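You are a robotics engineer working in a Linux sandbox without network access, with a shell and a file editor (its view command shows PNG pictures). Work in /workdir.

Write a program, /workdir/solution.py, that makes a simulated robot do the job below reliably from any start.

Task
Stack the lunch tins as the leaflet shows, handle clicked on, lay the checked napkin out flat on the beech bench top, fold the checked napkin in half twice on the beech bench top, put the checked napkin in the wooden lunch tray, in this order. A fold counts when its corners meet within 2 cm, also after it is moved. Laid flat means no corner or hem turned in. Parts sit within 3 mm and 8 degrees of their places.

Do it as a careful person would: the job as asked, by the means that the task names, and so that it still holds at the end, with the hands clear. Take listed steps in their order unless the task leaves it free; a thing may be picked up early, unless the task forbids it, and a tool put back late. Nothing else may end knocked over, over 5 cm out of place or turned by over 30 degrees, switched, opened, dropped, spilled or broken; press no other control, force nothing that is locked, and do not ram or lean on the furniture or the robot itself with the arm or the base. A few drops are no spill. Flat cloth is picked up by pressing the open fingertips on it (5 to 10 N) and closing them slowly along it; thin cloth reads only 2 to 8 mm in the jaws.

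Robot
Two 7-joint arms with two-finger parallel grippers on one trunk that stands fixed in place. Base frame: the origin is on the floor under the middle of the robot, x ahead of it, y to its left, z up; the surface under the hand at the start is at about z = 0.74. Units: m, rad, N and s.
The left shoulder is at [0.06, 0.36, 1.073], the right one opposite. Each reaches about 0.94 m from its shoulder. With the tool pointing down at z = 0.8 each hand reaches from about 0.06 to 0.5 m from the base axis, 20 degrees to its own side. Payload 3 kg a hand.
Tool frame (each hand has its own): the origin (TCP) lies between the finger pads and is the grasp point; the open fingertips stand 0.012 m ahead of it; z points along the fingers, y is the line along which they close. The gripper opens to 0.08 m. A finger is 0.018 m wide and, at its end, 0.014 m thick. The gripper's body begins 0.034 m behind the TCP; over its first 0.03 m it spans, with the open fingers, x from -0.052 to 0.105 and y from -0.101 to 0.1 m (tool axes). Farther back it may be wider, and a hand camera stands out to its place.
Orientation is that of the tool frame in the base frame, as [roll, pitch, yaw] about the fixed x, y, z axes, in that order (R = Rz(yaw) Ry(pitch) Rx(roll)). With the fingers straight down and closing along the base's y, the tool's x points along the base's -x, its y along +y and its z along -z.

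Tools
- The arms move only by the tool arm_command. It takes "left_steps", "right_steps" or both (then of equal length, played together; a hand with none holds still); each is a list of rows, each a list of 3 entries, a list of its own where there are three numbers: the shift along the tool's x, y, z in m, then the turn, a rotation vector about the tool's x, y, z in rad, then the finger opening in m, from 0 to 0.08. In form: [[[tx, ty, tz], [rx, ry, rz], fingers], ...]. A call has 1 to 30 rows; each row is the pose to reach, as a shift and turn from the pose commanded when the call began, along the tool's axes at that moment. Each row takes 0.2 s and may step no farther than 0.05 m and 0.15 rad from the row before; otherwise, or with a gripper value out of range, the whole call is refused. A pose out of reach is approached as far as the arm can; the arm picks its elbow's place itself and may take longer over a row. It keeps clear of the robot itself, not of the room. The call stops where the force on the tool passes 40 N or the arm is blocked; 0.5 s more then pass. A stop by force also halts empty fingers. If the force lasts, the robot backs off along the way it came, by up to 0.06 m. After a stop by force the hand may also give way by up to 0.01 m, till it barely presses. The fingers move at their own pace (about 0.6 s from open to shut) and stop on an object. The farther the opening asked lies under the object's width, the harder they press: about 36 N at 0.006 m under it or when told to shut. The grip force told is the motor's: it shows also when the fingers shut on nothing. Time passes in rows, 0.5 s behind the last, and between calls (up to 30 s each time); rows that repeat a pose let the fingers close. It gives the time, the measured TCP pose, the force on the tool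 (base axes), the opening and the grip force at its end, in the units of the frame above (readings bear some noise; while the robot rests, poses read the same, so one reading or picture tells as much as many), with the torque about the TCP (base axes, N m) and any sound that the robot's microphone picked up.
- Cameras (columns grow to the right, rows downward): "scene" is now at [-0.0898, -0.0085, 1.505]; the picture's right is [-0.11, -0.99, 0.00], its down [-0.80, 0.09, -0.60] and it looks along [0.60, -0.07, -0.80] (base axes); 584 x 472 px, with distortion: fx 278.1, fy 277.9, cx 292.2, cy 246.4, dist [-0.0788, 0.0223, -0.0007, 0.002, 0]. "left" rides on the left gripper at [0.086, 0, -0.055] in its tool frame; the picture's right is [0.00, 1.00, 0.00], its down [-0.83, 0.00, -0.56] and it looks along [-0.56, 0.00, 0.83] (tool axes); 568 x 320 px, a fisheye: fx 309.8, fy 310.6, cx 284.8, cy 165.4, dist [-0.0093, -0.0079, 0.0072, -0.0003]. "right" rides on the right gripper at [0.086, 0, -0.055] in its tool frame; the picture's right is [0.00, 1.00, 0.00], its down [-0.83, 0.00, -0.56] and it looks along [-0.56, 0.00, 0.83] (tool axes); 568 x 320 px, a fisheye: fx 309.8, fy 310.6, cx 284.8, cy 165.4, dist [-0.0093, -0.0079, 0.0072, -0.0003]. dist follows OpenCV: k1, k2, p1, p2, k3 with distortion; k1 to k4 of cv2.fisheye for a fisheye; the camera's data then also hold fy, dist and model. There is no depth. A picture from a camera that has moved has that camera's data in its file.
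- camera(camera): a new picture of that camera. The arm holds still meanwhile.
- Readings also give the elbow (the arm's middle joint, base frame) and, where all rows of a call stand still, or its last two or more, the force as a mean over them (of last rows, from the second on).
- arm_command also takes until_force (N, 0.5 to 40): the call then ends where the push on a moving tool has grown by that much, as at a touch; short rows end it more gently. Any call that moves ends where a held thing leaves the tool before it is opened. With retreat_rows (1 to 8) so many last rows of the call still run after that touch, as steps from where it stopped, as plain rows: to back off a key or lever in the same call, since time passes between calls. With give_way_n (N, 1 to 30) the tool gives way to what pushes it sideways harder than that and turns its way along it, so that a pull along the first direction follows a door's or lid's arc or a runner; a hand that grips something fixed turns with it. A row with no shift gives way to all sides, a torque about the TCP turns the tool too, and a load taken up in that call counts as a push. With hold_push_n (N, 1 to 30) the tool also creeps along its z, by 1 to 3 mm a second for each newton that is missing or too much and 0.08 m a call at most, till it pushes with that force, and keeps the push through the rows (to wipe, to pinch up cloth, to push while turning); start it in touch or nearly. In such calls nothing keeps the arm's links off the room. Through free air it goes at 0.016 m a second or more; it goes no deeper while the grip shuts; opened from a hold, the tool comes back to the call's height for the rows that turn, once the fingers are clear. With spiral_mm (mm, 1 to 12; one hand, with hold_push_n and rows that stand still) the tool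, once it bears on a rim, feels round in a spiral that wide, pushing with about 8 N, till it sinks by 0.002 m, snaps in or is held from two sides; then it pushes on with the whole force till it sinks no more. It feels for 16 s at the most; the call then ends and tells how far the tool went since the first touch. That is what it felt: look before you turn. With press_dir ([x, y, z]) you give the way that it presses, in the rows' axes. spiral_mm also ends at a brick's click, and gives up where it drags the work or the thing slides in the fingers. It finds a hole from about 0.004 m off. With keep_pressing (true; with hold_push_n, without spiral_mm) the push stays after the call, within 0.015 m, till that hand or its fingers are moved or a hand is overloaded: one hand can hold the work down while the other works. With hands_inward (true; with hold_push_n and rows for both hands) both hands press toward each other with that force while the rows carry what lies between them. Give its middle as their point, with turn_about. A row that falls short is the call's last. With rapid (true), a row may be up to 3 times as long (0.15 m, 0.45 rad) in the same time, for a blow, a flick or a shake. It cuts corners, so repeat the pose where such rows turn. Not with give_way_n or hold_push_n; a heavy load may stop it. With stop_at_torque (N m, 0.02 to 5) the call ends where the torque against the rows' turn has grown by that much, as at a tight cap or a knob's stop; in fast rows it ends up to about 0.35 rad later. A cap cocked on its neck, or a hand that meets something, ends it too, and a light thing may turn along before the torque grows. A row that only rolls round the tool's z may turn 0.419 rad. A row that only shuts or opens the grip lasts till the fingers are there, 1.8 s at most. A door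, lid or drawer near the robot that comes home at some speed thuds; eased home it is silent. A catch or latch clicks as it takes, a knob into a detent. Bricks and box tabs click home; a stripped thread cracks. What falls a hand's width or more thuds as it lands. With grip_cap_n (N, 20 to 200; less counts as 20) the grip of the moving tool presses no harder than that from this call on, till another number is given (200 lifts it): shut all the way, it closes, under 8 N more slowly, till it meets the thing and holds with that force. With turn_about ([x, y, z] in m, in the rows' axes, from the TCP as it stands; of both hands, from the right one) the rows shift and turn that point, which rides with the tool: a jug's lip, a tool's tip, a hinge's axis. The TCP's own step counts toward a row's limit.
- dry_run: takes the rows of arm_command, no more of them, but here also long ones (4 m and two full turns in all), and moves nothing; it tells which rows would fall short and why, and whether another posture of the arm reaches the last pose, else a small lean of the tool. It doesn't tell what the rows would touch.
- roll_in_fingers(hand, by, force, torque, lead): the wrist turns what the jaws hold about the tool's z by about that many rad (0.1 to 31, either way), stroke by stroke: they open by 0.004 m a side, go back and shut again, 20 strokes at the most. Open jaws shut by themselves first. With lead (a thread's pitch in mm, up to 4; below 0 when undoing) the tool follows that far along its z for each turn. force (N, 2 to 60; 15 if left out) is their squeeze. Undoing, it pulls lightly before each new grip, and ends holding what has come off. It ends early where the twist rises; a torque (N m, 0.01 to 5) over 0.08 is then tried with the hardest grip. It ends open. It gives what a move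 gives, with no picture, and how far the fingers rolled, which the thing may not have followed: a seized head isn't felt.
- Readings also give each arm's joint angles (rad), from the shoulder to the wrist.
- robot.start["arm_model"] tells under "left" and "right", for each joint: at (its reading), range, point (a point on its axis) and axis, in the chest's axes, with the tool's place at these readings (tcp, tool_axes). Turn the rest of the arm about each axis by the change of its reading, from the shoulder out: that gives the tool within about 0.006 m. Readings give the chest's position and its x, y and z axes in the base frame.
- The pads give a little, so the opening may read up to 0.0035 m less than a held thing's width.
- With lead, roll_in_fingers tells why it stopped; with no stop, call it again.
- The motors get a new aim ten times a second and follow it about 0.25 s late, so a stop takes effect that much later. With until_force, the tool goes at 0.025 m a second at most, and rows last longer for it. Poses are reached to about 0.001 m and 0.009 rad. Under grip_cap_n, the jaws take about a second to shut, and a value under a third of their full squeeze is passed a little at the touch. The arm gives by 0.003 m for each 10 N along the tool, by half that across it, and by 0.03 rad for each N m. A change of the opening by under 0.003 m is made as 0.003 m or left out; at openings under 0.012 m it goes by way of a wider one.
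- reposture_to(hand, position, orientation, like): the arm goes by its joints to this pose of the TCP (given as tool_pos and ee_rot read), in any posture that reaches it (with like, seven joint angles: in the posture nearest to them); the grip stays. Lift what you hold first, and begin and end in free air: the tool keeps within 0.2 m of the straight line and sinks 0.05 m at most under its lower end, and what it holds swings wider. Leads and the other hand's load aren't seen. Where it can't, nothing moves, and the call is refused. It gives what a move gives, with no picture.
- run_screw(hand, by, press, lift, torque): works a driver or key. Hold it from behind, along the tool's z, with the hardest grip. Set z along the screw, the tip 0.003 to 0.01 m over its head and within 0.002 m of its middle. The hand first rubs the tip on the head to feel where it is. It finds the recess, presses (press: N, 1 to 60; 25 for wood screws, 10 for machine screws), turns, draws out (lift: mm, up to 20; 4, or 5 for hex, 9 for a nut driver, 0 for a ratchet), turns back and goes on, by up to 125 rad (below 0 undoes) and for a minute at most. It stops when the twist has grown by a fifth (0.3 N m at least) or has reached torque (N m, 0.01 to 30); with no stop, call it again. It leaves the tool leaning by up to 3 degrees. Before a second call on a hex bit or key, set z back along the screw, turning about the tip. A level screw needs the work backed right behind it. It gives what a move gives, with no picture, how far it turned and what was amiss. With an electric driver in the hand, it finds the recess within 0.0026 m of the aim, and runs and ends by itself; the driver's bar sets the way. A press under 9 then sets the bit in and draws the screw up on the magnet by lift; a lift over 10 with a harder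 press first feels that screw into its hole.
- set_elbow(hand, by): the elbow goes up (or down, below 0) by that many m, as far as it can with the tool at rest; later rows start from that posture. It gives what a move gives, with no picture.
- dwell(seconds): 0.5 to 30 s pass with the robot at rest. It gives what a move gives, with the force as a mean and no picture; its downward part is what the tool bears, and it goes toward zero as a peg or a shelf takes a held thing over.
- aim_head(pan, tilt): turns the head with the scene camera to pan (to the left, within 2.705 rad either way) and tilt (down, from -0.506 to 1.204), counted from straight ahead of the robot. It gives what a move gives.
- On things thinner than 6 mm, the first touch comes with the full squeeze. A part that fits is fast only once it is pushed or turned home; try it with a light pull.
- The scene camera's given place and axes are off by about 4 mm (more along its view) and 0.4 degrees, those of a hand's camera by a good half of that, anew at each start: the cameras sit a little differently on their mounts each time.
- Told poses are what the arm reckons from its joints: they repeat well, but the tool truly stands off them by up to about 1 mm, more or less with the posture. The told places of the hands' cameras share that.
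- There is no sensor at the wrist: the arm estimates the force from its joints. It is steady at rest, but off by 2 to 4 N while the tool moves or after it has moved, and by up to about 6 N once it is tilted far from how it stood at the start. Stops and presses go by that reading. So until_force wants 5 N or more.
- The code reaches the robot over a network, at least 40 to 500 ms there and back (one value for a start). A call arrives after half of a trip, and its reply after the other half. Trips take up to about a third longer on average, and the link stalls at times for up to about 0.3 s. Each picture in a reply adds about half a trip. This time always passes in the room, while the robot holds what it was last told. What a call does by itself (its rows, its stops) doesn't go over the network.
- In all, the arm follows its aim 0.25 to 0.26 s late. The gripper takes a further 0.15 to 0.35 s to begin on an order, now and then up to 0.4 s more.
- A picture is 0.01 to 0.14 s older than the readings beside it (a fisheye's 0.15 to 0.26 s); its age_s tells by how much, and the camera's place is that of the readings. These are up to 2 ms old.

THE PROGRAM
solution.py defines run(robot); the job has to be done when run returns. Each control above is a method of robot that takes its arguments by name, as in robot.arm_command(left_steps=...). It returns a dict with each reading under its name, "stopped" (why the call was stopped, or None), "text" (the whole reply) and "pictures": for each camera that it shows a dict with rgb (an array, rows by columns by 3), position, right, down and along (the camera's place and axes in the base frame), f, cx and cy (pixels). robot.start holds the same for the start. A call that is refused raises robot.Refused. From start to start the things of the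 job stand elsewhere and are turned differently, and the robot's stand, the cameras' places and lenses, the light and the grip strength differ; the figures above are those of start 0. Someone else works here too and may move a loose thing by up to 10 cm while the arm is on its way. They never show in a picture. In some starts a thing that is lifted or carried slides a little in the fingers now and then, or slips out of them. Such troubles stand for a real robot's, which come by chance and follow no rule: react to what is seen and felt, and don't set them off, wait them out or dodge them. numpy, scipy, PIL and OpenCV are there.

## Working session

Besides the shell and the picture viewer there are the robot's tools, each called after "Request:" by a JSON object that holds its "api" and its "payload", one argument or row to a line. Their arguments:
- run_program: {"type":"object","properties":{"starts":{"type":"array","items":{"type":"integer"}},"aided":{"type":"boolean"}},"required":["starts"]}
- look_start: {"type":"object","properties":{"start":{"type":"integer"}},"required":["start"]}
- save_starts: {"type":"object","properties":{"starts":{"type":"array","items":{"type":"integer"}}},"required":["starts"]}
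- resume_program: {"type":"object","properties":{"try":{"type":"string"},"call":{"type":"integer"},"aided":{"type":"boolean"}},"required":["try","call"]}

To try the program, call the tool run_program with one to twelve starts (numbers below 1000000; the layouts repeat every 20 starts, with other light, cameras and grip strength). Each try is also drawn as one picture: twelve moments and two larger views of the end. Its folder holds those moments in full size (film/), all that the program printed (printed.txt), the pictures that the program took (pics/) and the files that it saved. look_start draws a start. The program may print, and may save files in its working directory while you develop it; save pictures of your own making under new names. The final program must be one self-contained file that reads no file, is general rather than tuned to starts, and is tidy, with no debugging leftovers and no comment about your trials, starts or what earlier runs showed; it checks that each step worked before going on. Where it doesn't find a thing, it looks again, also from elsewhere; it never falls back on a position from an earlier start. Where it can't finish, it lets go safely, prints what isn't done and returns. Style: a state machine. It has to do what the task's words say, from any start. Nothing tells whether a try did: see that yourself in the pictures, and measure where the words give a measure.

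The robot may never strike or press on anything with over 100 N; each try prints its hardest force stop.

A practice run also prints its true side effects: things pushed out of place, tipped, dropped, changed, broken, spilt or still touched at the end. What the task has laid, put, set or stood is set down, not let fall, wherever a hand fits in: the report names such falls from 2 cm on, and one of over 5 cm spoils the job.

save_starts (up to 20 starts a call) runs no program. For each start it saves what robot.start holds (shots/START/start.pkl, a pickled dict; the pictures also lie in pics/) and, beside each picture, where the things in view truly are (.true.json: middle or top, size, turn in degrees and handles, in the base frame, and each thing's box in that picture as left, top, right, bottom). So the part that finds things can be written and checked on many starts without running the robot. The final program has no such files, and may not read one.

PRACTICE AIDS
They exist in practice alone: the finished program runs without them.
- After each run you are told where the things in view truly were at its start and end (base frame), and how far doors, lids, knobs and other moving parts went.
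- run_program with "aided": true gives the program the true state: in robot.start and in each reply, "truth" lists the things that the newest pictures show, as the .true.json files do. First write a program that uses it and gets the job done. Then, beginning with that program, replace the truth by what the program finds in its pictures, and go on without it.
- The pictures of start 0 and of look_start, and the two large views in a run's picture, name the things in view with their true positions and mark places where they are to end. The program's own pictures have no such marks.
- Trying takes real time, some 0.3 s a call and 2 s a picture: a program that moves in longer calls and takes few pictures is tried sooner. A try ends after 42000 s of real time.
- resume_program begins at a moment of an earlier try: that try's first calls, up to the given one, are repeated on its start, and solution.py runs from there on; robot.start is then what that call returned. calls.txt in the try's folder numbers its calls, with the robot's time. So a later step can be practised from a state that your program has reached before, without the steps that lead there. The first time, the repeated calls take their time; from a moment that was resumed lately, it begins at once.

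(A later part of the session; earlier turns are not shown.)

```bash
cd /workdir; cat dev/p7_napkin.py
```

```text
# ---------------------------------------------------------------- handling the napkin

ONE_LAYER = 0.0012
TWO_LAYERS = 0.00235
CLOSE_PITCH = 0.2
CLOSE_SPAN = 0.13
HALF = NAPKIN / 2
GATHER = 0.033
PACKET_GATHER = 0.037
PACKET_ROLL = 0.0018
RIDGE_OPENING = 0.045
RIDGE_SPAN = NAPKIN - 0.056


@dataclass(frozen=True)
class Lay:
    """A way to lay down cloth that hangs from both hands; side tells which way across their line they draw it."""
    middle: np.ndarray
    angle: float
    side: int
    span: float
    length: float
    pitch: float = 0.0
    extra: float = 0.05
    drop: float = 0.007
    floor: float = BENCH_Z
    twists: tuple = (0.0, 0.0)

    @property
    def way(self):
        return across(heading(self.angle)) * self.side

    @property
    def end(self):
        return self.middle + self.way * (self.length - GATHER) / 2

    def path(self):
        """How far behind its last place and how high the held edge is on its way down."""
        return ((self.length + self.extra, self.length + 0.027), (self.length - 0.02, self.length - 0.033),
                (0.035, 0.022 + self.drop), (0, self.drop))

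    def stations(self):
        """Poses of the hands from where the cloth hangs free to where it lies with its middle in place."""
        return [{hand: pose.within_reach(hand, min(0.08 + 2.5 * up, 0.6)) for hand, pose in pair(
            self.end - self.way * back, self.angle, self.span, self.floor + FINGERTIP + up, 0.0, self.pitch, self.twists).items()}
            for back, up in self.path()]

    def footprint(self, width):
        return rectangle(self.middle - self.way * self.extra / 2, self.angle, width, self.length + GATHER + self.extra)

    def corners(self, width, way):
        """The left and right corner of the laid cloth's edge that faces a way."""
        return edge_toward(rectangle(self.middle, self.angle, width, self.length + GATHER)[::6], way)


def edge_toward(quad, way):
    """The left and right corner of a four-sided figure's edge that faces a way."""
    ends = sorted(np.argsort(quad @ way)[2:], key=lambda k: -quad[k, 1])
    return [Corner(quad[k], unit(unit(quad[k - 1] - quad[k]) + unit(quad[k - 3] - quad[k])), np.pi / 2, 0) for k in ends]


class Napkin:
    """Lays the napkin out, folds it and puts it in the tray."""

    def __init__(self, arms, room):
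        self.arms, self.room = arms, room
        board_edge = room.board.rim()[:, 1].min()
        self.site = vec(max(0.565, room.near + 0.24), min(board_edge - 0.25, room.right + 0.52))
        self.last_seen = self.site
        self.rest = Pose(vec(0.45, self.site[1] + 0.45, 1.1), -0.5)
        self.trail_start = vec(max(0.42, room.near + 0.11), self.site[1] + 0.17)
        self.trail_way = unit(self.site + (0.08, -0.33) - self.trail_start)
        self.folds = self.quad = None
        self.berth = self.plan_berth()

    # ------------------------------------------------------------ looking

    def glance(self, hand, at, half, cell=0.0012):
        return Cloth(Plan(self.arms.look(hand), at, half, self.room.level(at) + 0.002, cell))

    def look(self, at=None, distance=0.58):
        """The whole napkin from above; if it is cut off or missing, from other places too."""
        places = [self.last_seen if at is None else at, self.site, self.room.tray.centre, self.site + (-0.15, 0.15),
                  self.site + (0.15, 0.0)]
        cloth = None
        for attempt in range(7):
            place = places.pop(0)
            views = (viewpoint(vec(place + (0.04 * distance, 0), BENCH_Z), distance, 0.0, slant)
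                     for slant in (0.1, 0.2, 0.0, 0.3, 0.4, -0.1, 0.5))
            view, _ = best(views, lambda pose: pose.reach("right"), 0.01)
            self.arms.travel({"right": view, "left": self.rest}, self.room, leeway=0.2)
            cloth = self.glance("right", place, 0.55 * distance, distance / 400)
            if cloth.area and (not cloth.cut.any() or attempt >= 2):
                self.last_seen = cloth.middle
                return cloth
            if cloth.area:
                places.insert(0, cloth.middle + (0.02 * attempt, 0))
            distance = min(distance * 1.25, 0.62)
            if not places:
                break
        raise Trouble("the napkin is not to be seen")

    def close_look(self, hand, corner):
        """A corner as the hand that hovers over it sees it, and the cloth round it."""
        cloth = self.glance(hand, corner.tip, 0.12, 0.0008)
        near = [k for k in cloth.corners if dist(k.tip, corner.tip) < 0.03]
        return min(near, key=lambda k: dist(k.tip, corner.tip), default=corner), cloth

    # ------------------------------------------------------------ taking and laying

    def holds(self, hand, least=ONE_LAYER):
        return self.arms.pose[hand].opening == 0 and least < self.arms.width(hand) < 0.03

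    def press(self, grips, inward=None, force=8):
        """Set the open fingertips on the cloth and shut them; with inward, the inner finger stays put."""
        arms = self.arms
        arms.follow({hand: [grip.shifted(z=0.011), grip] for hand, grip in grips.items()}, ease=3)
        rows = {hand: [grip] * 4 + [grip.but(opening=0.0)] for hand, grip in grips.items()}
        if inward is not None:
            shares = 0.2, 0.4, 0.6, 0.8, 1, 1, 1, 1, 1
            rows = {hand: [grip] * 4 + [grip.but(opening=grip.opening * (1 - shut)).shifted(*inward * grip.opening * moved / 2)
                                        for shut, moved in zip(shares, (0, *shares))] for hand, grip in grips.items()}
        arms.play(rows, hold_push_n=force, grip_cap_n=25)
        if max(arms.width(hand) for hand in grips) > 0.005:
            arms.play({hand: [arms.pose[hand].but(opening=0.0)] * 3 for hand in grips}, hold_push_n=force)

    def pinch(self, grips, inward=None, force=8):
        """Take cloth off the bench and lift it a little; across an edge, one hand shuts after the other."""
        arms = self.arms
        grips = {hand: grip.at_height(self.room.level(grip.point[:2]) + FINGERTIP + 0.003 + 0.009 * np.hypot(*grip.lean))
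                 for hand, grip in grips.items()}
        arms.travel({hand: grip.shifted(z=0.085) for hand, grip in grips.items()}, self.room)
        arms.follow({hand: [grip.shifted(z=0.03)] for hand, grip in grips.items()})
        if inward is None or len(grips) == 1:
            self.press(grips, inward, force)
        else:
            self.press({"right": grips["right"]}, inward, force)
            slack = unit(grips["left"].point - grips["right"].point)[:2] * 0.004
            arms.play({"right": [arms.pose["right"].but(opening=0.0).shifted(*slack, 0.003)]})
            self.press({"left": grips["left"]}, inward, force)
        arms.play(arms.rows({hand: [arms.pose[hand].but(opening=0.0).shifted(z=z) for z in (0.015, 0.04)]
                             for hand in grips}, 0.13))
        return all(self.holds(hand) for hand in grips)

    def hem_grip(self, hand, spot, inward, yaw, gather=GATHER, thickness=0.0012):
        """A grip across an edge: one finger just outside it on the bench, the other on the cloth."""
        opening = gather + 0.011
        roll = -thickness / (opening + 0.009) * across(inward)
        return Pose(vec(spot + inward * (gather - opening / 2), self.room.level(spot) + FINGERTIP),
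                    nearest_angle(yaw, -SIDE[hand] * 1.2, 2 * np.pi), opening, roll)

    def tip_grip(self, hand, corner, side, upper=False):
        """A grip across one hem of a corner and the way it closes; for the upper layer alone, a leaned one beside it."""
        hem = corner.hem(side)
        inward = -side * across(hem)
        grip = self.hem_grip(hand, corner.tip + hem * 0.016, inward, bearing(hem))
        if upper:
            return Pose(grip.point + vec(hem * 0.006 + inward * 0.023, 0), grip.yaw, 0.036).pitched(CLOSE_PITCH), None
        return grip, inward

    def take_one_layer(self, hand, grip, inward):
        if self.pinch({hand: grip}, inward) and (inward is None or not self.holds(hand, TWO_LAYERS)):
            return True
        self.put_back([hand])
        return False

    def edge_grips(self, left, right, cloths=None):
        """Grips of both hands across the edge between two corners, the way they close, and the side the edge faces."""
        edge, length = unit(right.tip - left.tip), dist(right.tip, left.tip)
        side = np.sign(across(edge) @ (left.inward + right.inward))
        inward = across(edge) * side
        span, pitch, *fold = (length - 0.032, 0.0) if length > 0.25 else (CLOSE_SPAN, CLOSE_PITCH, PACKET_GATHER, PACKET_ROLL)
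        grips = {}
        for hand, pose in pair((left.tip + right.tip) / 2, bearing(-edge), span, 0).items():
            spot = cloths[hand].edge_at(pose.point[:2], inward) if cloths else None
            grips[hand] = self.hem_grip(hand, pose.point[:2] if spot is None else spot, inward, pose.yaw, *fold).pitched(pitch)
        return grips, inward, side

    def take_edge(self, left, right):
        """Both hands take an edge after a close look at its ends; gives the side it faces, or 0 if they missed."""
        grips = self.edge_grips(left, right)[0]
        apart = 0.05 * (dist(left.tip, right.tip) < 0.25)
        self.arms.travel({hand: grip.shifted(*-apart * heading(grip.yaw), 0.12) for hand, grip in grips.items()}, self.room)
        corners, cloths = zip(self.close_look("left", left), self.close_look("right", right))
        grips, inward, side = self.edge_grips(*corners, dict(zip(HANDS, cloths)))
        if self.pinch(grips, inward):
            return side
        self.put_back(HANDS)
        return 0

    def corner_grip(self, hand, corner, depth, opening):
        spot = corner.tip + corner.inward * depth
        return Pose(vec(spot, self.room.level(spot) + FINGERTIP), easy_yaw(hand, bearing(corner.inward)), opening)

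    def release(self, hands, outward=(0.0, 0.0)):
        """Open the hands, with the inner fingers staying put, and lift them."""
        arms = self.arms
        start = {hand: arms.pose[hand] for hand in hands}
        arms.play({hand: [pose.but(opening=0.034).shifted(*np.multiply(outward, by)) for by in (0, 0.008, 0.015)]
                   for hand, pose in start.items()})
        arms.follow({hand: [arms.pose[hand].shifted(z=z) for z in (0.03, 0.09)] for hand in hands}, leeway=0.2)

    def put_back(self, hands):
        """Set down what was only just lifted."""
        self.arms.follow({hand: [self.arms.pose[hand].shifted(z=-0.025)] for hand in hands}, ease=2)
        self.release(hands)

    def let_go(self):
        """After trouble: lower what is still held onto the free bench and open the hands."""
        arms = self.arms
        arms.pose = {hand: arms.measured(hand) for hand in HANDS}
        holding = [hand for hand in HANDS if self.holds(hand)]
        for hand in HANDS:
            if hand not in holding:
                pose = arms.pose[hand].but(opening=0.04)
                aside = Pose(vec(0.45, self.site[1] + 0.45 * SIDE[hand], 1.1), -0.5 * SIDE[hand])
                arms.go(hand, pose, pose.at_height(max(pose.point[2], 1.0)), aside, leeway=1)
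        if holding:
            shift = self.site - np.mean([arms.pose[hand].point[:2] for hand in holding], 0)
            high = {hand: arms.pose[hand].at_height(max(arms.pose[hand].point[2], 1.0)) for hand in holding}
            low = {hand: pose.shifted(*shift) for hand, pose in high.items()}
            arms.follow({hand: [high[hand], low[hand], low[hand].at_height(0.8)] for hand in holding}, leeway=1)
            self.release(holding)
        self.last_seen = self.site

    def ease(self, lay):
        stations = lay.stations()
        between = {hand: stations[2][hand].toward(stations[1][hand], 0.15) for hand in HANDS}
        return min(self.room.ease(poses) for poses in stations + [between]) + 0.005

    def plan_lay(self, wishes, width, leeway=0.3, step=0.02, then=lambda lay: 1):
        """The lay nearest to a wished one that suits both arms and what follows, with the cloth on the free bench."""
        def margin(lay):
            gap = self.room.floor_gap(lay.footprint(width))
            for test in (then, self.ease):
                gap = gap - 0.02 if gap < -0.02 else min(gap, test(lay))
            return gap

        changes = product(np.arange(-4, 5) * step, np.arange(-4, 5) * step, np.arange(-2, 3) * leeway / 2)
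        changes = sorted(changes, key=lambda c: np.hypot(c[0], c[1]) + 0.15 * abs(c[2]))
        lay, ease = best((replace(wish, middle=wish.middle + (x, y), angle=wish.angle + twist)
                          for x, y, twist in changes for wish in wishes), margin)
        log('  plan', lay.middle, np.degrees(lay.angle), lay.side, ease)
        return lay

    def hoist(self, lay):
        """Lift the cloth in both hands till it hangs, and bring it to where the lay begins."""
        arms = self.arms
        first = lay.stations()[0]
        left, right = (arms.pose[hand].point for hand in HANDS)
        middle, span = (left + right) / 2, dist(left, right)
        angle = nearest_angle(bearing(left - right), np.pi / 2, 2 * np.pi)
        twists = vec(arms.pose["left"].yaw + np.pi, arms.pose["right"].yaw) - angle
        goal = (first["left"].point + first["right"].point) / 2
        top = max(goal[2], middle[2])
        route = [{hand: arms.pose[hand].at_height(middle[2] + min(0.14, top - middle[2])) for hand in HANDS}]
        for share in (0.25, 0.5, 0.75):
            z = min(top, route[0]["left"].point[2] + 0.5 * share)
            poses = pair(middle[:2] + (goal - middle)[:2] * share, angle + (lay.angle - angle) * share,
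                         span + (lay.span - span) * share, z, 0.0, lay.pitch, twists + (lay.twists - twists) * share)
            route.append({hand: pose.within_reach(hand, 0.4) for hand, pose in poses.items()})
        self.draw(route + [first])

    def draw(self, stations, **options):
        self.arms.follow({hand: [poses[hand] for poses in stations] for hand in HANDS}, leeway=0.03, **options)
        if not all(self.holds(hand) for hand in HANDS):
            raise Trouble("the napkin slipped")

    def lay(self, lay, hands=HANDS):
        """Let the cloth hang, draw it down onto its place, and open the hands."""
        self.hoist(lay)
        self.draw(lay.stations()[1:], ease=3)
        self.release(hands, lay.way)
        self.last_seen = lay.middle

    def spread(self, side, span, twist=0.0):
        """Lay the napkin out from the two neighbouring corners in the hands."""
        angle = np.pi / 2 + np.clip(-0.1 - self.site[1], 0, 0.2)
        self.lay(self.plan_lay([Lay(self.site, angle, side, span, NAPKIN - GATHER, extra=0.06, drop=0.018, twists=(0, twist))], NAPKIN))

    # ------------------------------------------------------------ laying it flat

    def suits(self, hand, grip):
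        return self.room.ease({hand: grip}) > -0.01 and grip.point[0] > self.room.near + 0.03

    def take_first_corner(self, cloth):
< truncated lines 289-295 >
...ner, side, upper), side * np.pi / 4)
                     for side in close.sides(corner) if corner.grade > 0.3]
            grips.append((self.corner_grip("right", corner, 0.035, 0.055).pitched(CLOSE_PITCH), None, 0.0))
            grip, inward, twist = next((entry for entry in grips if self.suits("right", entry[0])), (None,) * 3)
            if grip and self.take_one_layer("right", grip, inward):
                return twist
        for yaw in (0.0, 0.8, 1.6):
            grip = Pose(vec(self.look().middle, BENCH_Z + FINGERTIP), yaw, 0.05).pitched(CLOSE_PITCH)
            if self.suits("right", grip) and self.take_one_layer("right", grip, None):
                return 0.0
        raise Trouble("the napkin was not caught")

    def trail(self, twist, *steps):
        """The right hand carries the hanging napkin through places along and above the trail."""
        path = [Pose(vec(self.trail_start + self.trail_way * along, BENCH_Z + up), bearing(-self.trail_way) + twist, 0.0)
                for along, up in steps]
        self.arms.go("right", *(pose.within_reach("right") for pose in path), leeway=0.05)
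        if not self.holds("right"):
            raise Trouble("the napkin slipped")

    def draw_out(self, twist):
        """Let the napkin hang from the right hand and draw it along the bench, so that its far corner comes last."""
        self.arms.go("right", self.arms.pose["right"].shifted(z=0.12), leeway=0.05)
        self.trail(twist, (0.08, 0.45), (0.0, 0.51), (0.07, 0.41), (0.25, 0.35), (0.46, 0.17), (0.53, 0.13))

    def draw_back(self, twist):
        """Lay it down the other way, so that the right hand can take the corner that comes last."""
        self.arms.travel({"left": self.rest}, self.room, leeway=0.2)
        self.trail(twist, (0.45, 0.36), (0.33, 0.34), (0.15, 0.14), (0.05, 0.06))
        self.release(["right"])
        self.last_seen = self.site

    def take_far_end(self, least):
        """The left hand takes the trailing corner if that is far enough from the right one; gives its twist, or None."""
        way, held = self.trail_way, self.arms.pose["right"]
        near = self.trail_start + way * 0.14
        view = viewpoint(vec(near, BENCH_Z), 0.34, bearing(way), 0.45).within_reach("left")
        for attempt in range(3):
            self.arms.travel({"left": view}, self.room, leeway=0.1)
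            cloth = self.glance("left", near, 0.24)
            if not len(cloth.outline):
                break
            tip = cloth.outline[np.argmin(cloth.outline @ way)]
            ends = [k for k in cloth.corners if (k.tip - tip) @ way < 0.025 and k.inward @ way > 0.5]
            end = max(ends, key=lambda k: k.grade, default=Corner(tip, way, np.pi / 2, 0))
            scoop = self.corner_grip("left", end, 0.03 + 0.003 * attempt, 0.065)
            grips = [(*self.tip_grip("left", end, side), side * np.pi / 4)
                     for side in cloth.sides(end) if end.grade > 0.5 and not attempt] + [(scoop, None, 0.0)]
            (grip, inward, twist), ease = best(grips, lambda entry: self.room.ease({"left": entry[0], "right": held}), 0)
            log('  span', dist(scoop.point, held.point), end.grade, twist)
            if dist(scoop.point, held.point) < least or ease < -0.01:
                break
            if self.pinch({"left": grip}, inward):
                return twist
            self.release(["left"])
        return None

    def take_diagonal(self, cloth):
        """Get opposite corners into the hands; gives the twists of both."""
        for least in (0.38, 0.38, 0.35, 0.3):
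            twist = self.take_first_corner(cloth)
            self.draw_out(twist)
            left_twist = self.take_far_end(least)
            if left_twist is not None:
                return left_twist, twist
            self.draw_back(twist)
            cloth = self.look()
        raise Trouble("no opposite corners were caught")

    def take_apex(self, lay):
        """The left hand takes the upper point of the triangle; gives the side to which its hem faces."""
        near = lay.middle - lay.way * 0.1
        held = self.arms.pose["right"]
        view = viewpoint(vec(near, BENCH_Z), 0.3, bearing(held.point[:2] - near), 0.55).within_reach("left")
        for upper in (False, True, False, True):
            self.arms.travel({"left": view}, self.room, leeway=0.1)
            corners = self.glance("left", near, 0.2).corners
            if not corners:
                break
            apex = max(corners, key=lambda k: 0.05 * k.grade - k.tip @ lay.way)
            side = max((-1, 1), key=lambda s: apex.hem(s) @ (held.point[:2] - apex.tip))
            grip, inward = self.tip_grip("left", apex, side, upper)
            grip, ease = best([grip, grip.pitched(0.1 if upper else CLOSE_PITCH)],
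                              lambda g: self.room.ease({"left": g, "right": held}))
            if ease < -0.01:
                break
            if self.take_one_layer("left", grip, inward):
                return -side
        raise Trouble("no second corner was caught")

    def open_up(self, cloth):
        """From a heap by way of a triangle to two neighbouring corners."""
        twists = self.take_diagonal(cloth)
        span = min(self.span() + 0.01, 0.435)
        wish = Lay(self.site + (0.006, 0), np.radians(80), -1, span, 0.235, CLOSE_PITCH, drop=0.035, twists=twists)
        lay = self.plan_lay([wish], span - 0.05, 0.1)
        self.lay(lay, ["left"])
        side = self.take_apex(lay)
        self.spread(side, 0.31, twists[1] - side * np.pi / 4 if twists[1] else 0.0)

    def lay_again(self, cloth):
        """Lay the napkin anew from its neatest hem; tells whether one was within reach."""
        def margin(ends):
            grips = self.edge_grips(*ends)[0]
            left, right = (grips[hand].point[:2] for hand in HANDS)
            return min(self.room.ease(grips), left[1] - right[1] + 0.1, self.room.floor_gap(np.array([left, right])) - 0.02)

        for hem in cloth.hems():
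            ends, ease = best((hem, hem[::-1]), margin, 1)
            if ease > -0.008:
                side = self.take_edge(*ends)
                if side:
                    self.spread(side, 0.316)
                return True
        return False

    def flatten(self):
        relays = 0
        for _ in range(9):
            cloth = self.look()
            match, lack = cloth.flatness()
            log('flat?', cloth.area / NAPKIN ** 2, match, lack, len(cloth.hems()))
            if match > 0.5 and lack < 0.013 + 0.001 * relays and cloth.area > 0.95 * NAPKIN ** 2:
                return cloth
            if cloth.area > 0.62 * NAPKIN ** 2 and relays < 4 and self.lay_again(cloth):
                relays += 1
            else:
                relays = 0
                self.open_up(cloth)
        raise Trouble("the napkin does not lie flat")

    # ------------------------------------------------------------ folding

    def take_ridge(self, cloth, grips):
        """Pinch the cloth at the grips, moved after a close look onto the nearest border between its checks."""
        along = unit(grips["left"].point - grips["right"].point)[:2]
        way = across(along)
        self.arms.travel({hand: grip.shifted(*SIDE[hand] * along * 0.01, 0.1) for hand, grip in grips.items()}, self.room)
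        spots = {hand: grip.point[:2] - SIDE[hand] * along * 0.025 for hand, grip in grips.items()}
        border = nearest_angle(0, np.angle(sum(np.exp(1j * cloth.phase(spot, way)) for spot in spots.values())))
        moved = {}
        for hand, spot in spots.items():
            close = self.glance(hand, grips[hand].point[:2], 0.09, 0.0008)
            beyond = nearest_angle(close.phase(spot, way) - border, 0, 2 * np.pi)
            log('  border', hand, nearest_angle(cloth.phase(spot, way) - border, 0, 2 * np.pi) / np.pi * CHECK * 1000, beyond / np.pi * CHECK * 1000, [round((p - grips[hand].point[:2]) @ along * SIDE[hand] * 1000) for p in [close.edge_at(grips[hand].point[:2], -SIDE[hand] * along, 0.045)] if p is not None])
            moved[hand] = grips[hand].shifted(*-way * CHECK * beyond / np.pi)
        if not self.pinch(moved, force=10):
            self.put_back(HANDS)
            raise Trouble("the napkin's middle was not caught")

    def fold_once(self, cloth):
        """Pinch a ridge along the middle, lift it so that the halves hang together, and lay them down."""
        def ridge(quad):
            depths = np.array([0.03, NAPKIN - 0.03]) / NAPKIN
            a, b = (cloth.halfway(*(quad[:2] + (quad[:1:-1] - quad[:2]) * depth)) for depth in depths)
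            a, b = (crossing((a, unit(b - a)), fit_line(hem)) for hem in (quad[:2], quad[2:]))
            return pair((a + b) / 2, nearest_angle(bearing(b - a), np.pi / 2), dist(a, b) - 0.05, BENCH_Z + FINGERTIP, RIDGE_OPENING)

        def next_grips(lay):
            return self.room.ease(self.crosswise(lay.middle - lay.way * HALF / 2, lay.way))

        ridges = sorted((ridge(np.roll(cloth.quad(), k, 0)) for k in (0, 1)), key=lambda grips: -np.sin(grips["right"].yaw))
        wishes = [Lay(self.site, np.radians(angle), side, RIDGE_SPAN, 0.155, extra=0.07) for angle in (150, 30) for side in (1, -1)]
        lay = self.plan_lay(wishes, NAPKIN, 0.2, then=next_grips)
        self.take_ridge(cloth, best(ridges, self.room.ease, 0)[0])
        self.lay(lay)
        self.folds = [lay.way]
        return self.folded(NAPKIN, HALF)

    def folded(self, length, width):
        """The folded napkin from above; it has to be neat and of that size."""
        cloth = self.look(distance=0.22 + 0.75 * length)
        quad = cloth.quad()
        if quad is not None:
            if dist(quad[0], quad[1]) < dist(quad[1], quad[2]):
                quad = np.roll(quad, 1, 0)
            excess = np.linalg.norm(quad - np.roll(quad, -1, 0), axis=1) - (length, width, length, width)
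            log('folded', np.int32(excess * 1000), cloth.area / (length * width))
            if -0.03 < excess.min() and excess.max() < 0.04 and cloth.area > 0.8 * length * width:
                self.quad = quad
                return cloth
        raise Trouble("the fold is not neat")

    @staticmethod
    def crosswise(hem, to_spine):
        """Grips across the once folded napkin; the hand at its open edge stands upright, so that it gathers both layers."""
        angle = nearest_angle(bearing(to_spine), np.pi / 2)
        at_spine = "left" if heading(angle) @ to_spine > 0 else "right"
        grips = pair(hem + to_spine * 0.0845, angle, 0.147, BENCH_Z + FINGERTIP, RIDGE_OPENING)
        return {**grips, at_spine: grips[at_spine].pitched(0.3)}

    def plan_packet(self, sides, to_left, length=0.143):
        """Where to lay the twice folded napkin, so that both its folds can be taken with the tray alongside."""
        later = replace(self.room, tray=self.berth)

        def beside_tray(lay):
            edges = (self.edge_grips(*lay.corners(HALF, way))[0] for way in (lay.way, to_left * heading(lay.angle)))
            return min(self.berth.gap(rectangle(lay.middle, lay.angle, HALF, HALF)).min() - 0.005, *map(later.ease, edges))

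        wishes = [Lay(self.site + (-0.02, 0.08), np.radians(angle), side, self.span(), length, CLOSE_PITCH, 0.1)
                  for angle in (130, 40) for side in sides]
        return self.plan_lay(wishes, HALF, 0.15, 0.025, beside_tray)

    def span(self):
        return dist(*(self.arms.pose[hand].point for hand in HANDS))

    def hands_along(self, way):
        """1 if the left hand stands farther that way than the right, else -1."""
        return np.sign((self.arms.pose["left"].point - self.arms.pose["right"].point)[:2] @ way)

    def lay_packet(self, lay, held, to_left):
        """Lay down the twice folded napkin that hangs by one of its folds, and note where both folds then face."""
        self.lay(lay)
        self.folds = [lay.way if fold == held else to_left * heading(lay.angle) for fold in (0, 1)]
        self.part_hands()
        self.folded(HALF, HALF)

    def fold_twice(self, cloth):
        """The same across the middle of the strip."""
        spine, hem = sorted((self.quad[:2], self.quad[:1:-1]), key=lambda edge: -edge.mean(0) @ self.folds[0])
        to_hem = across(unit(spine[1] - spine[0]))
        to_hem *= -np.sign(to_hem @ self.folds[0])
        middle = cloth.halfway(*(0.8 * spine + 0.2 * hem))
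        self.take_ridge(cloth, self.crosswise(crossing((middle, to_hem), fit_line(hem)), -to_hem))
        to_left = self.hands_along(-to_hem)
        self.lay_packet(self.plan_packet((-1, 1), to_left, 0.153), 1, to_left)

    def take_fold(self, fold):
        """Both hands take the napkin by its first (0) or second (1) fold; gives the side that this faces."""
        for _ in range(3):
            side = self.take_edge(*edge_toward(self.quad, self.folds[fold]))
            if side:
                return side, self.hands_along(self.folds[1 - fold])
            self.part_hands()
            self.folded(HALF, HALF)
        raise Trouble("the folded napkin was not caught")

    def even_out(self, fold):
        """Let the twice folded napkin hang by a fold, so that its layers fall into place, and lay it down again."""
        side, to_left = self.take_fold(fold)
        self.lay_packet(self.plan_packet([side], to_left), fold, to_left)

    def part_hands(self):
        apart = unit(self.arms.pose["left"].point - self.arms.pose["right"].point)[:2] * 0.04
        raised = {hand: self.arms.pose[hand].shifted(z=0.1) for hand in HANDS}
        self.arms.follow({hand: [pose, pose.shifted(*SIDE[hand] * apart, 0.02)] for hand, pose in raised.items()}, leeway=0.2)

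    # ------------------------------------------------------------ into the tray

    @staticmethod
    def tray_lay(tray):
        """A lay that draws the napkin's lower end in over the rim."""
        return Lay(tray.centre, tray.yaw + np.pi / 2, -1, CLOSE_SPAN, 0.14, CLOSE_PITCH, 0.09, floor=TRAY_FLOOR + 0.002)

    def plan_berth(self):
        """The place farthest to the right where both hands reach into the tray."""
        def margin(tray):
            gap = self.room.floor_gap(tray.rim(), tray=False) + 0.012
            return gap - 0.02 if gap < 0 else min(gap, self.ease(self.tray_lay(tray)))

        places = product(np.arange(-0.4, -0.2, 0.015), np.arange(0.44, 0.57, 0.015), (0.0, 0.2))
        berth, ease = best((Square(vec(x, y), yaw, TRAY_HALF) for y, x, yaw in places), margin, 0.01)
        log('  berth', berth.centre, berth.yaw, ease)
        return berth

    def put_in_tray(self, fold):
        self.last_seen = self.quad.mean(0)
        self.folded(HALF, HALF)
        side, to_left = self.take_fold(fold)
        self.lay_packet(self.tray_lay(self.room.tray), fold, to_left)

    def check_in_tray(self):
        self.last_seen = self.room.tray.centre
        self.folded(HALF, HALF)
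        if self.room.tray.gap(self.quad).max() > 0:
            raise Trouble("the napkin is not inside the tray")
```

```bash
cd /workdir; sed -n 286,297p dev/p7_napkin.py; cat dev/p1_core.py dev/p2_arms.py
```

```text
        return self.room.ease({hand: grip}) > -0.01 and grip.point[0] > self.room.near + 0.03

    def take_first_corner(self, cloth):
        """The right hand takes a corner, or else any part; gives how its yaw differs from the corner's middle line."""
        corners = [k for k in cloth.corners if self.suits("right", self.corner_grip("right", k, 0.02, 0.05))]
        corners.sort(key=lambda k: 1.5 * k.tip[1] - k.grade)
        for corner, upper in product(corners[:2], (False, True)):
            self.arms.travel({"right": self.corner_grip("right", corner, 0.0, OPEN).shifted(z=0.15)}, self.room)
            corner, close = self.close_look("right", corner)
            grips = [(*self.tip_grip("right", corner, side, upper), side * np.pi / 4)
                     for side in close.sides(corner) if corner.grade > 0.3]
            grips.append((self.corner_grip("right", corner, 0.035, 0.055).pitched(CLOSE_PITCH), None, 0.0))
"""Stack the lunch tins, then flatten the napkin, fold it twice and put it in the tray."""
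from contextlib import suppress
from dataclasses import dataclass, replace
from itertools import combinations, product

import cv2
import numpy as np
from scipy import ndimage, optimize
from scipy.spatial.transform import Rotation

HANDS = ("left", "right")
SIDE = {"left": 1.0, "right": -1.0}
SHOULDER = {hand: np.array([0.06, 0.36 * SIDE[hand], 1.073]) for hand in HANDS}
BENCH_Z = 0.74
FINGERTIP = 0.0125
OPEN = 0.08
CAMERA_AT = np.array([0.086, 0.0, -0.055])
CAMERA_ALONG = np.array([-0.56, 0.0, 0.83]) / np.hypot(0.56, 0.83)
UP = np.array([0.0, 0.0, 1.0])


class Trouble(Exception):
    """A step did not work."""


# ---------------------------------------------------------------- geometry

def vec(*parts):
    return np.hstack(parts).astype(float)


def unit(v):
    return np.asarray(v, float) / (np.linalg.norm(v) + 1e-12)


def dist(a, b):
    return float(np.linalg.norm(np.subtract(a, b)))


def heading(angle):
    return np.array([np.cos(angle), np.sin(angle)])


def bearing(v):
    return float(np.arctan2(v[1], v[0]))


def across(v):
    return np.array([-v[1], v[0]])


def nearest_angle(angle, wish, period=np.pi):
    """The angle plus whole periods that lies nearest to the wished one."""
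    return wish + (angle - wish + period / 2) % period - period / 2


def turn(rotvec):
    return cv2.Rodrigues(np.asarray(rotvec, float))[0]


def fit_line(points):
    """A point on the best straight line through the points, and its direction."""
    middle = points.mean(0)
    return middle, np.linalg.svd(points - middle, full_matrices=False)[2][0]


def crossing(first, second):
    normals = np.array([across(first[1]), across(second[1])])
    return np.linalg.lstsq(normals, [normals[0] @ first[0], normals[1] @ second[0]], rcond=None)[0]


def best(options, margin, enough=0.02):
    """The first option that has enough margin, else the one with most, and its margin."""
    rated = []
    for option in options:
        rated.append((option, margin(option)))
        if rated[-1][1] >= enough:
            break
    if not rated:
        raise Trouble("there is no way to do it")
    return max(rated, key=lambda entry: entry[1])


@dataclass(frozen=True)
class Pose:
    """A tool pose: fingers down with the camera facing yaw, then leaned by a level rotation vector."""
    point: np.ndarray
    yaw: float
    opening: float = OPEN
    lean: tuple = (0.0, 0.0)

    @property
    def axes(self):
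        return turn(vec(self.lean, 0)) @ turn(UP * self.yaw) @ np.diag([-1.0, 1.0, -1.0])

    @property
    def flange(self):
        return self.point - 0.21 * self.axes[:, 2]

    def but(self, **changes):
        return replace(self, **changes)

    def shifted(self, x=0.0, y=0.0, z=0.0):
        return self.but(point=self.point + (x, y, z))

    def at_height(self, z):
        return self.but(point=vec(self.point[:2], z))

    def pitched(self, angle):
        """Leaned about the line of the jaws; above 0 the fingertips swing the way the camera faces."""
        return self.but(lean=self.lean - angle * across(heading(self.yaw)))

    def toward(self, goal, share):
        return Pose(self.point + (goal.point - self.point) * share, self.yaw + (goal.yaw - self.yaw) * share,
                    goal.opening, self.lean + np.subtract(goal.lean, self.lean) * share)

    def reach(self, hand):
        """How far the arm, with its elbow up, stays from being too folded or too stretched."""
        fingers, flange = self.axes[:, 2], self.flange - SHOULDER[hand]
        along = flange @ fingers
        span = np.hypot(along, np.linalg.norm(flange - along * fingers) - 0.088)
        return min(span - 0.275, 0.71 - span)

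    def within_reach(self, hand, most=0.7):
        """Leaned toward or away from the shoulder no more than the arm needs."""
        hinge = across(unit((self.point - SHOULDER[hand])[:2]))
        angles = sorted(np.arange(-most, most + 0.01, 0.05), key=abs)
        leaned = (self.but(lean=self.lean + hinge * angle) for angle in [0.0] + angles)
        return best(leaned, lambda pose: pose.reach(hand), 0.01)[0]


def pair(middle, angle, span, z, opening=0.0, pitch=0.0, twists=(0.0, 0.0)):
    """Poses of both hands on a line that runs from right to left at an angle, cameras outward but for the twists."""
    poses = {}
    for hand, yaw, twist in zip(HANDS, (angle - np.pi, angle), twists):
        pose = Pose(vec(middle + SIDE[hand] * heading(angle) * span / 2, z), yaw, opening).pitched(pitch)
        poses[hand] = pose.but(yaw=yaw + twist)
    return poses


def arm_gap(poses):
    """How far, seen from above, each wrist stays from the other forearm."""
    gaps = []
    for hand, other in (HANDS, HANDS[::-1]):
        arm, wrist = ((poses[h].flange - SHOULDER[other])[:2] for h in (other, hand))
        gaps.append(dist(wrist, unit(arm) * np.clip(wrist @ unit(arm), 0, np.linalg.norm(arm) - 0.088)))
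    return min(gaps) - 0.165


def viewpoint(target, distance, yaw, slant=0.0, opening=OPEN):
    """The pose from which the hand's camera looks at a point, slanted forward from straight down."""
    pose = Pose(np.zeros(3), yaw, opening).pitched(slant - np.arctan2(-CAMERA_ALONG[0], CAMERA_ALONG[2]))
    return pose.but(point=target - pose.axes @ (CAMERA_AT + CAMERA_ALONG * distance))


def easy_yaw(hand, yaw):
    """Of two opposite ways to hold the hand, the one that suits its wrist."""
    return nearest_angle(yaw, -SIDE[hand] * 0.8)


# ---------------------------------------------------------------- pictures

class View:
    """One picture with its camera model."""

    def __init__(self, picture):
        self.rgb = np.asarray(picture["rgb"])
        self.place = np.array(picture["position"], float)
        u, _, vt = np.linalg.svd(np.array([picture[k] for k in ("right", "down", "along")], float))
        self.axes = u @ vt
        self.focal = np.array([picture["f"], picture.get("fy", picture["f"])])
        self.centre = np.array([picture["cx"], picture["cy"]])
        self.lens = np.array(picture["dist"], float)
        self.fisheye = picture["model"] == "fisheye"
        self.clear = np.ones(self.rgb.shape[:2], np.float32)

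    def hide(self, points):
        """Leave out the part of the picture that a solid with these outer points covers."""
        cv2.fillConvexPoly(self.clear, cv2.convexHull(np.int32(self.project(points))), 0)

    def hide_fingers(self, point, axes, opening):
        for side in (-1, 1):
            outline = [[x, side * (opening / 2 + y), z] for x in (-0.013, 0.013)
                       for y, z in ((-0.002, 0.014), (0.017, 0.014), (0.05, -0.03), (0.0, -0.03))]
            self.hide(point + np.array(outline) @ axes.T)

    def project(self, points):
        """Pixels of points in the base frame."""
        q = (np.asarray(points, float) - self.place) @ self.axes.T
        k = self.lens
        if self.fisheye:
            r = np.hypot(q[..., 0], q[..., 1]) + 1e-12
            t = np.arctan2(r, q[..., 2])
            xy = q[..., :2] * (t * np.polyval([*k[::-1], 1], t * t) / r)[..., None]
        else:
            x, y = np.moveaxis(np.clip(q[..., :2] / np.maximum(q[..., 2:], 1e-3), -2, 2), -1, 0)
            r2 = x * x + y * y
            g = np.polyval([k[4], k[1], k[0], 1], r2)
            xy = np.stack([x * g + 2 * k[2] * x * y + k[3] * (r2 + 2 * x * x),
                           y * g + k[2] * (r2 + 2 * y * y) + 2 * k[3] * x * y], -1)
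        return xy * self.focal + self.centre

    def sample(self, points, image=None):
        """The picture's values at a two-dimensional array of points."""
        uv = self.project(points).astype(np.float32)
        return cv2.remap(self.rgb if image is None else image, uv[..., 0], uv[..., 1], cv2.INTER_LINEAR)


class Plan:
    """A picture redrawn as a map of one level plane; rows run along x, columns along y."""

    def __init__(self, view, middle, half, z, cell):
        steps = np.arange(-round(half / cell), round(half / cell) + 1) * cell
        self.origin, self.cell, self.z = np.asarray(middle[:2]) + steps[0], cell, z
        self.xy = np.stack(np.meshgrid(middle[0] + steps, middle[1] + steps, indexing="ij"), -1)
        points = np.dstack([self.xy, np.full(self.xy.shape[:2], z)])
        self.rgb = view.sample(points).astype(np.float32)
        self.seen = view.sample(points, view.clear) > 0.99

    def place(self, index):
        return self.origin + np.asarray(index, float) * self.cell

    def at(self, image, xy):
        """Values of a map-sized image at places."""
        index = np.moveaxis((np.asarray(xy) - self.origin) / self.cell, -1, 0)
        return ndimage.map_coordinates(image.astype(np.float32), index, order=1)

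    def grown(self, mask, by):
        """The mask grown by a distance, or shrunk where that is below 0."""
        if by < 0:
            return ~self.grown(~mask, -by)
        return cv2.distanceTransform((~mask).astype(np.uint8), cv2.DIST_L2, 5) * self.cell <= by

    def closed(self, mask, by):
        return self.grown(self.grown(mask, by), -by)

    def opened(self, mask, by):
        return self.grown(self.grown(mask, -by), by)


def chroma(rgb):
    """How much redder than green and how much greener than blue the colours are, as logarithms."""
    r, g, b = np.moveaxis(np.log(rgb + 6.0), -1, 0)
    return r - g, g - b


def largest_patch(mask, weight=None):
    labels, count = ndimage.label(mask)
    if not count:
        return mask
    sizes = ndimage.sum(mask if weight is None else weight, labels, range(1, count + 1))
    return labels == 1 + int(np.argmax(sizes))


# ---------------------------------------------------------------- the arms

class Arms:
    """Moves the hands through poses and keeps track of what they were last told."""

    def __init__(self, robot):
        self.robot = robot
        self.reading = robot.start
        self.heard = ""
        self.pose = {h: Pose(np.zeros(3), -SIDE[h] * 1.2, min(max(self.width(h), 0.0), OPEN)) for h in HANDS}
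        self.pose = {h: self.measured(h) for h in HANDS}

    def width(self, hand):
        return self.reading[hand + "_gripper_width"]

    def force(self, hand):
        return np.array(self.reading[hand + "_wrist_force"])

    def measured(self, hand):
        axes = Rotation.from_euler("xyz", self.reading[hand + "_ee_rot"]).as_matrix()
        lean = unit(np.cross(-UP, axes[:, 2])) * np.arccos(np.clip(-axes[2, 2], -1, 1))
        yaw = nearest_angle(bearing(-(turn(-lean) @ axes)[:, 0]), self.pose[hand].yaw, 2 * np.pi)
        return Pose(np.array(self.reading[hand + "_tool_pos"], float), yaw, self.pose[hand].opening, lean[:2])

    def play(self, rows, **options):
        """Send poses of 0.2 s each; returns why the robot stopped early, or None."""
        for first in range(0, len(next(iter(rows.values()))), 30):
            steps = {}
            for hand, poses in rows.items():
                origin, back = self.pose[hand].point, self.pose[hand].axes.T
                steps[hand + "_steps"] = [
                    [(back @ (p.point - origin)).tolist(), Rotation.from_matrix(back @ p.axes).as_rotvec().tolist(),
                     float(p.opening)] for p in poses[first:first + 30]]
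            self.reading = self.robot.arm_command(**steps, **options)
            self.heard += self.reading["text"].partition("heard:")[2]
            stopped = self.reading["stopped"]
            for hand, poses in rows.items():
                self.pose[hand] = poses[first:first + 30][-1]
                if stopped or "hold_push_n" in options or "give_way_n" in options:
                    self.pose[hand] = self.measured(hand)
            if stopped:
                return stopped
        return None

    def rows(self, routes, speed):
        """Cut routes with equal numbers of waypoints into rows that the hands play together."""
        rows = {hand: [] for hand in routes}
        last = {hand: self.pose[hand] for hand in routes}
        for goals in zip(*routes.values()):
            goals = dict(zip(routes, goals))
            need = max(max(dist(last[h].point, g.point) / (0.2 * speed),
                           (abs(g.yaw - last[h].yaw) + dist(g.lean, last[h].lean)) / 0.14) for h, g in goals.items())
            count = max(int(np.ceil(need - 1e-6)), 1)
            for hand, goal in goals.items():
                rows[hand] += [last[hand].toward(goal, (k + 1) / count) for k in range(count)]
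            last = goals
        return rows

    def follow(self, routes, speed=0.24, ease=0, leeway=0.02, **options):
        """Move hands along waypoints, the last stretch in at least ease rows; any stop on the way is trouble."""
        routes = {hand: list(route) for hand, route in routes.items()}
        for hand, route in routes.items():
            before = ([self.pose[hand]] + route)[-2]
            route[-1:-1] = [before.toward(route[-1], k / ease) for k in range(1, ease)]
        stopped = self.play(self.rows(routes, speed), **options)
        if stopped:
            raise Trouble(stopped)
        for hand in routes:
            short = dist(self.measured(hand).point, self.pose[hand].point)
            if short > 0.02:
                self.pose[hand] = self.measured(hand)
            if short > leeway:
                raise Trouble(f"the {hand} hand fell short")

    def go(self, hand, *route, **options):
        self.follow({hand: route}, **options)

    def look(self, camera):
        view = View(self.robot.camera(camera=camera)["pictures"][camera])
        if camera in HANDS:
            pose = self.measured(camera)
            view.hide_fingers(pose.point, pose.axes, self.width(camera))
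        return view

    def travel(self, goals, room, **options):
        """Up, across and down to poses, high enough to pass over whatever stands in the way."""
        if all(dist(self.pose[hand].point, goal.point) < 0.1 for hand, goal in goals.items()):
            return self.follow({hand: [goal] for hand, goal in goals.items()}, **options)
        for height in (0.85, 0.98, 1.1):
            routes = {}
            for hand, goal in goals.items():
                ends = self.pose[hand], goal
                routes[hand] = [p.at_height(max(p.point[2], height)).within_reach(hand) for p in ends] + [goal]
            if all(room.clearance(a.toward(b, share)) > 0.025
                   for a, b, _ in routes.values() for share in np.linspace(0.1, 0.9, 9)):
                break
        self.follow(routes, **options)
```

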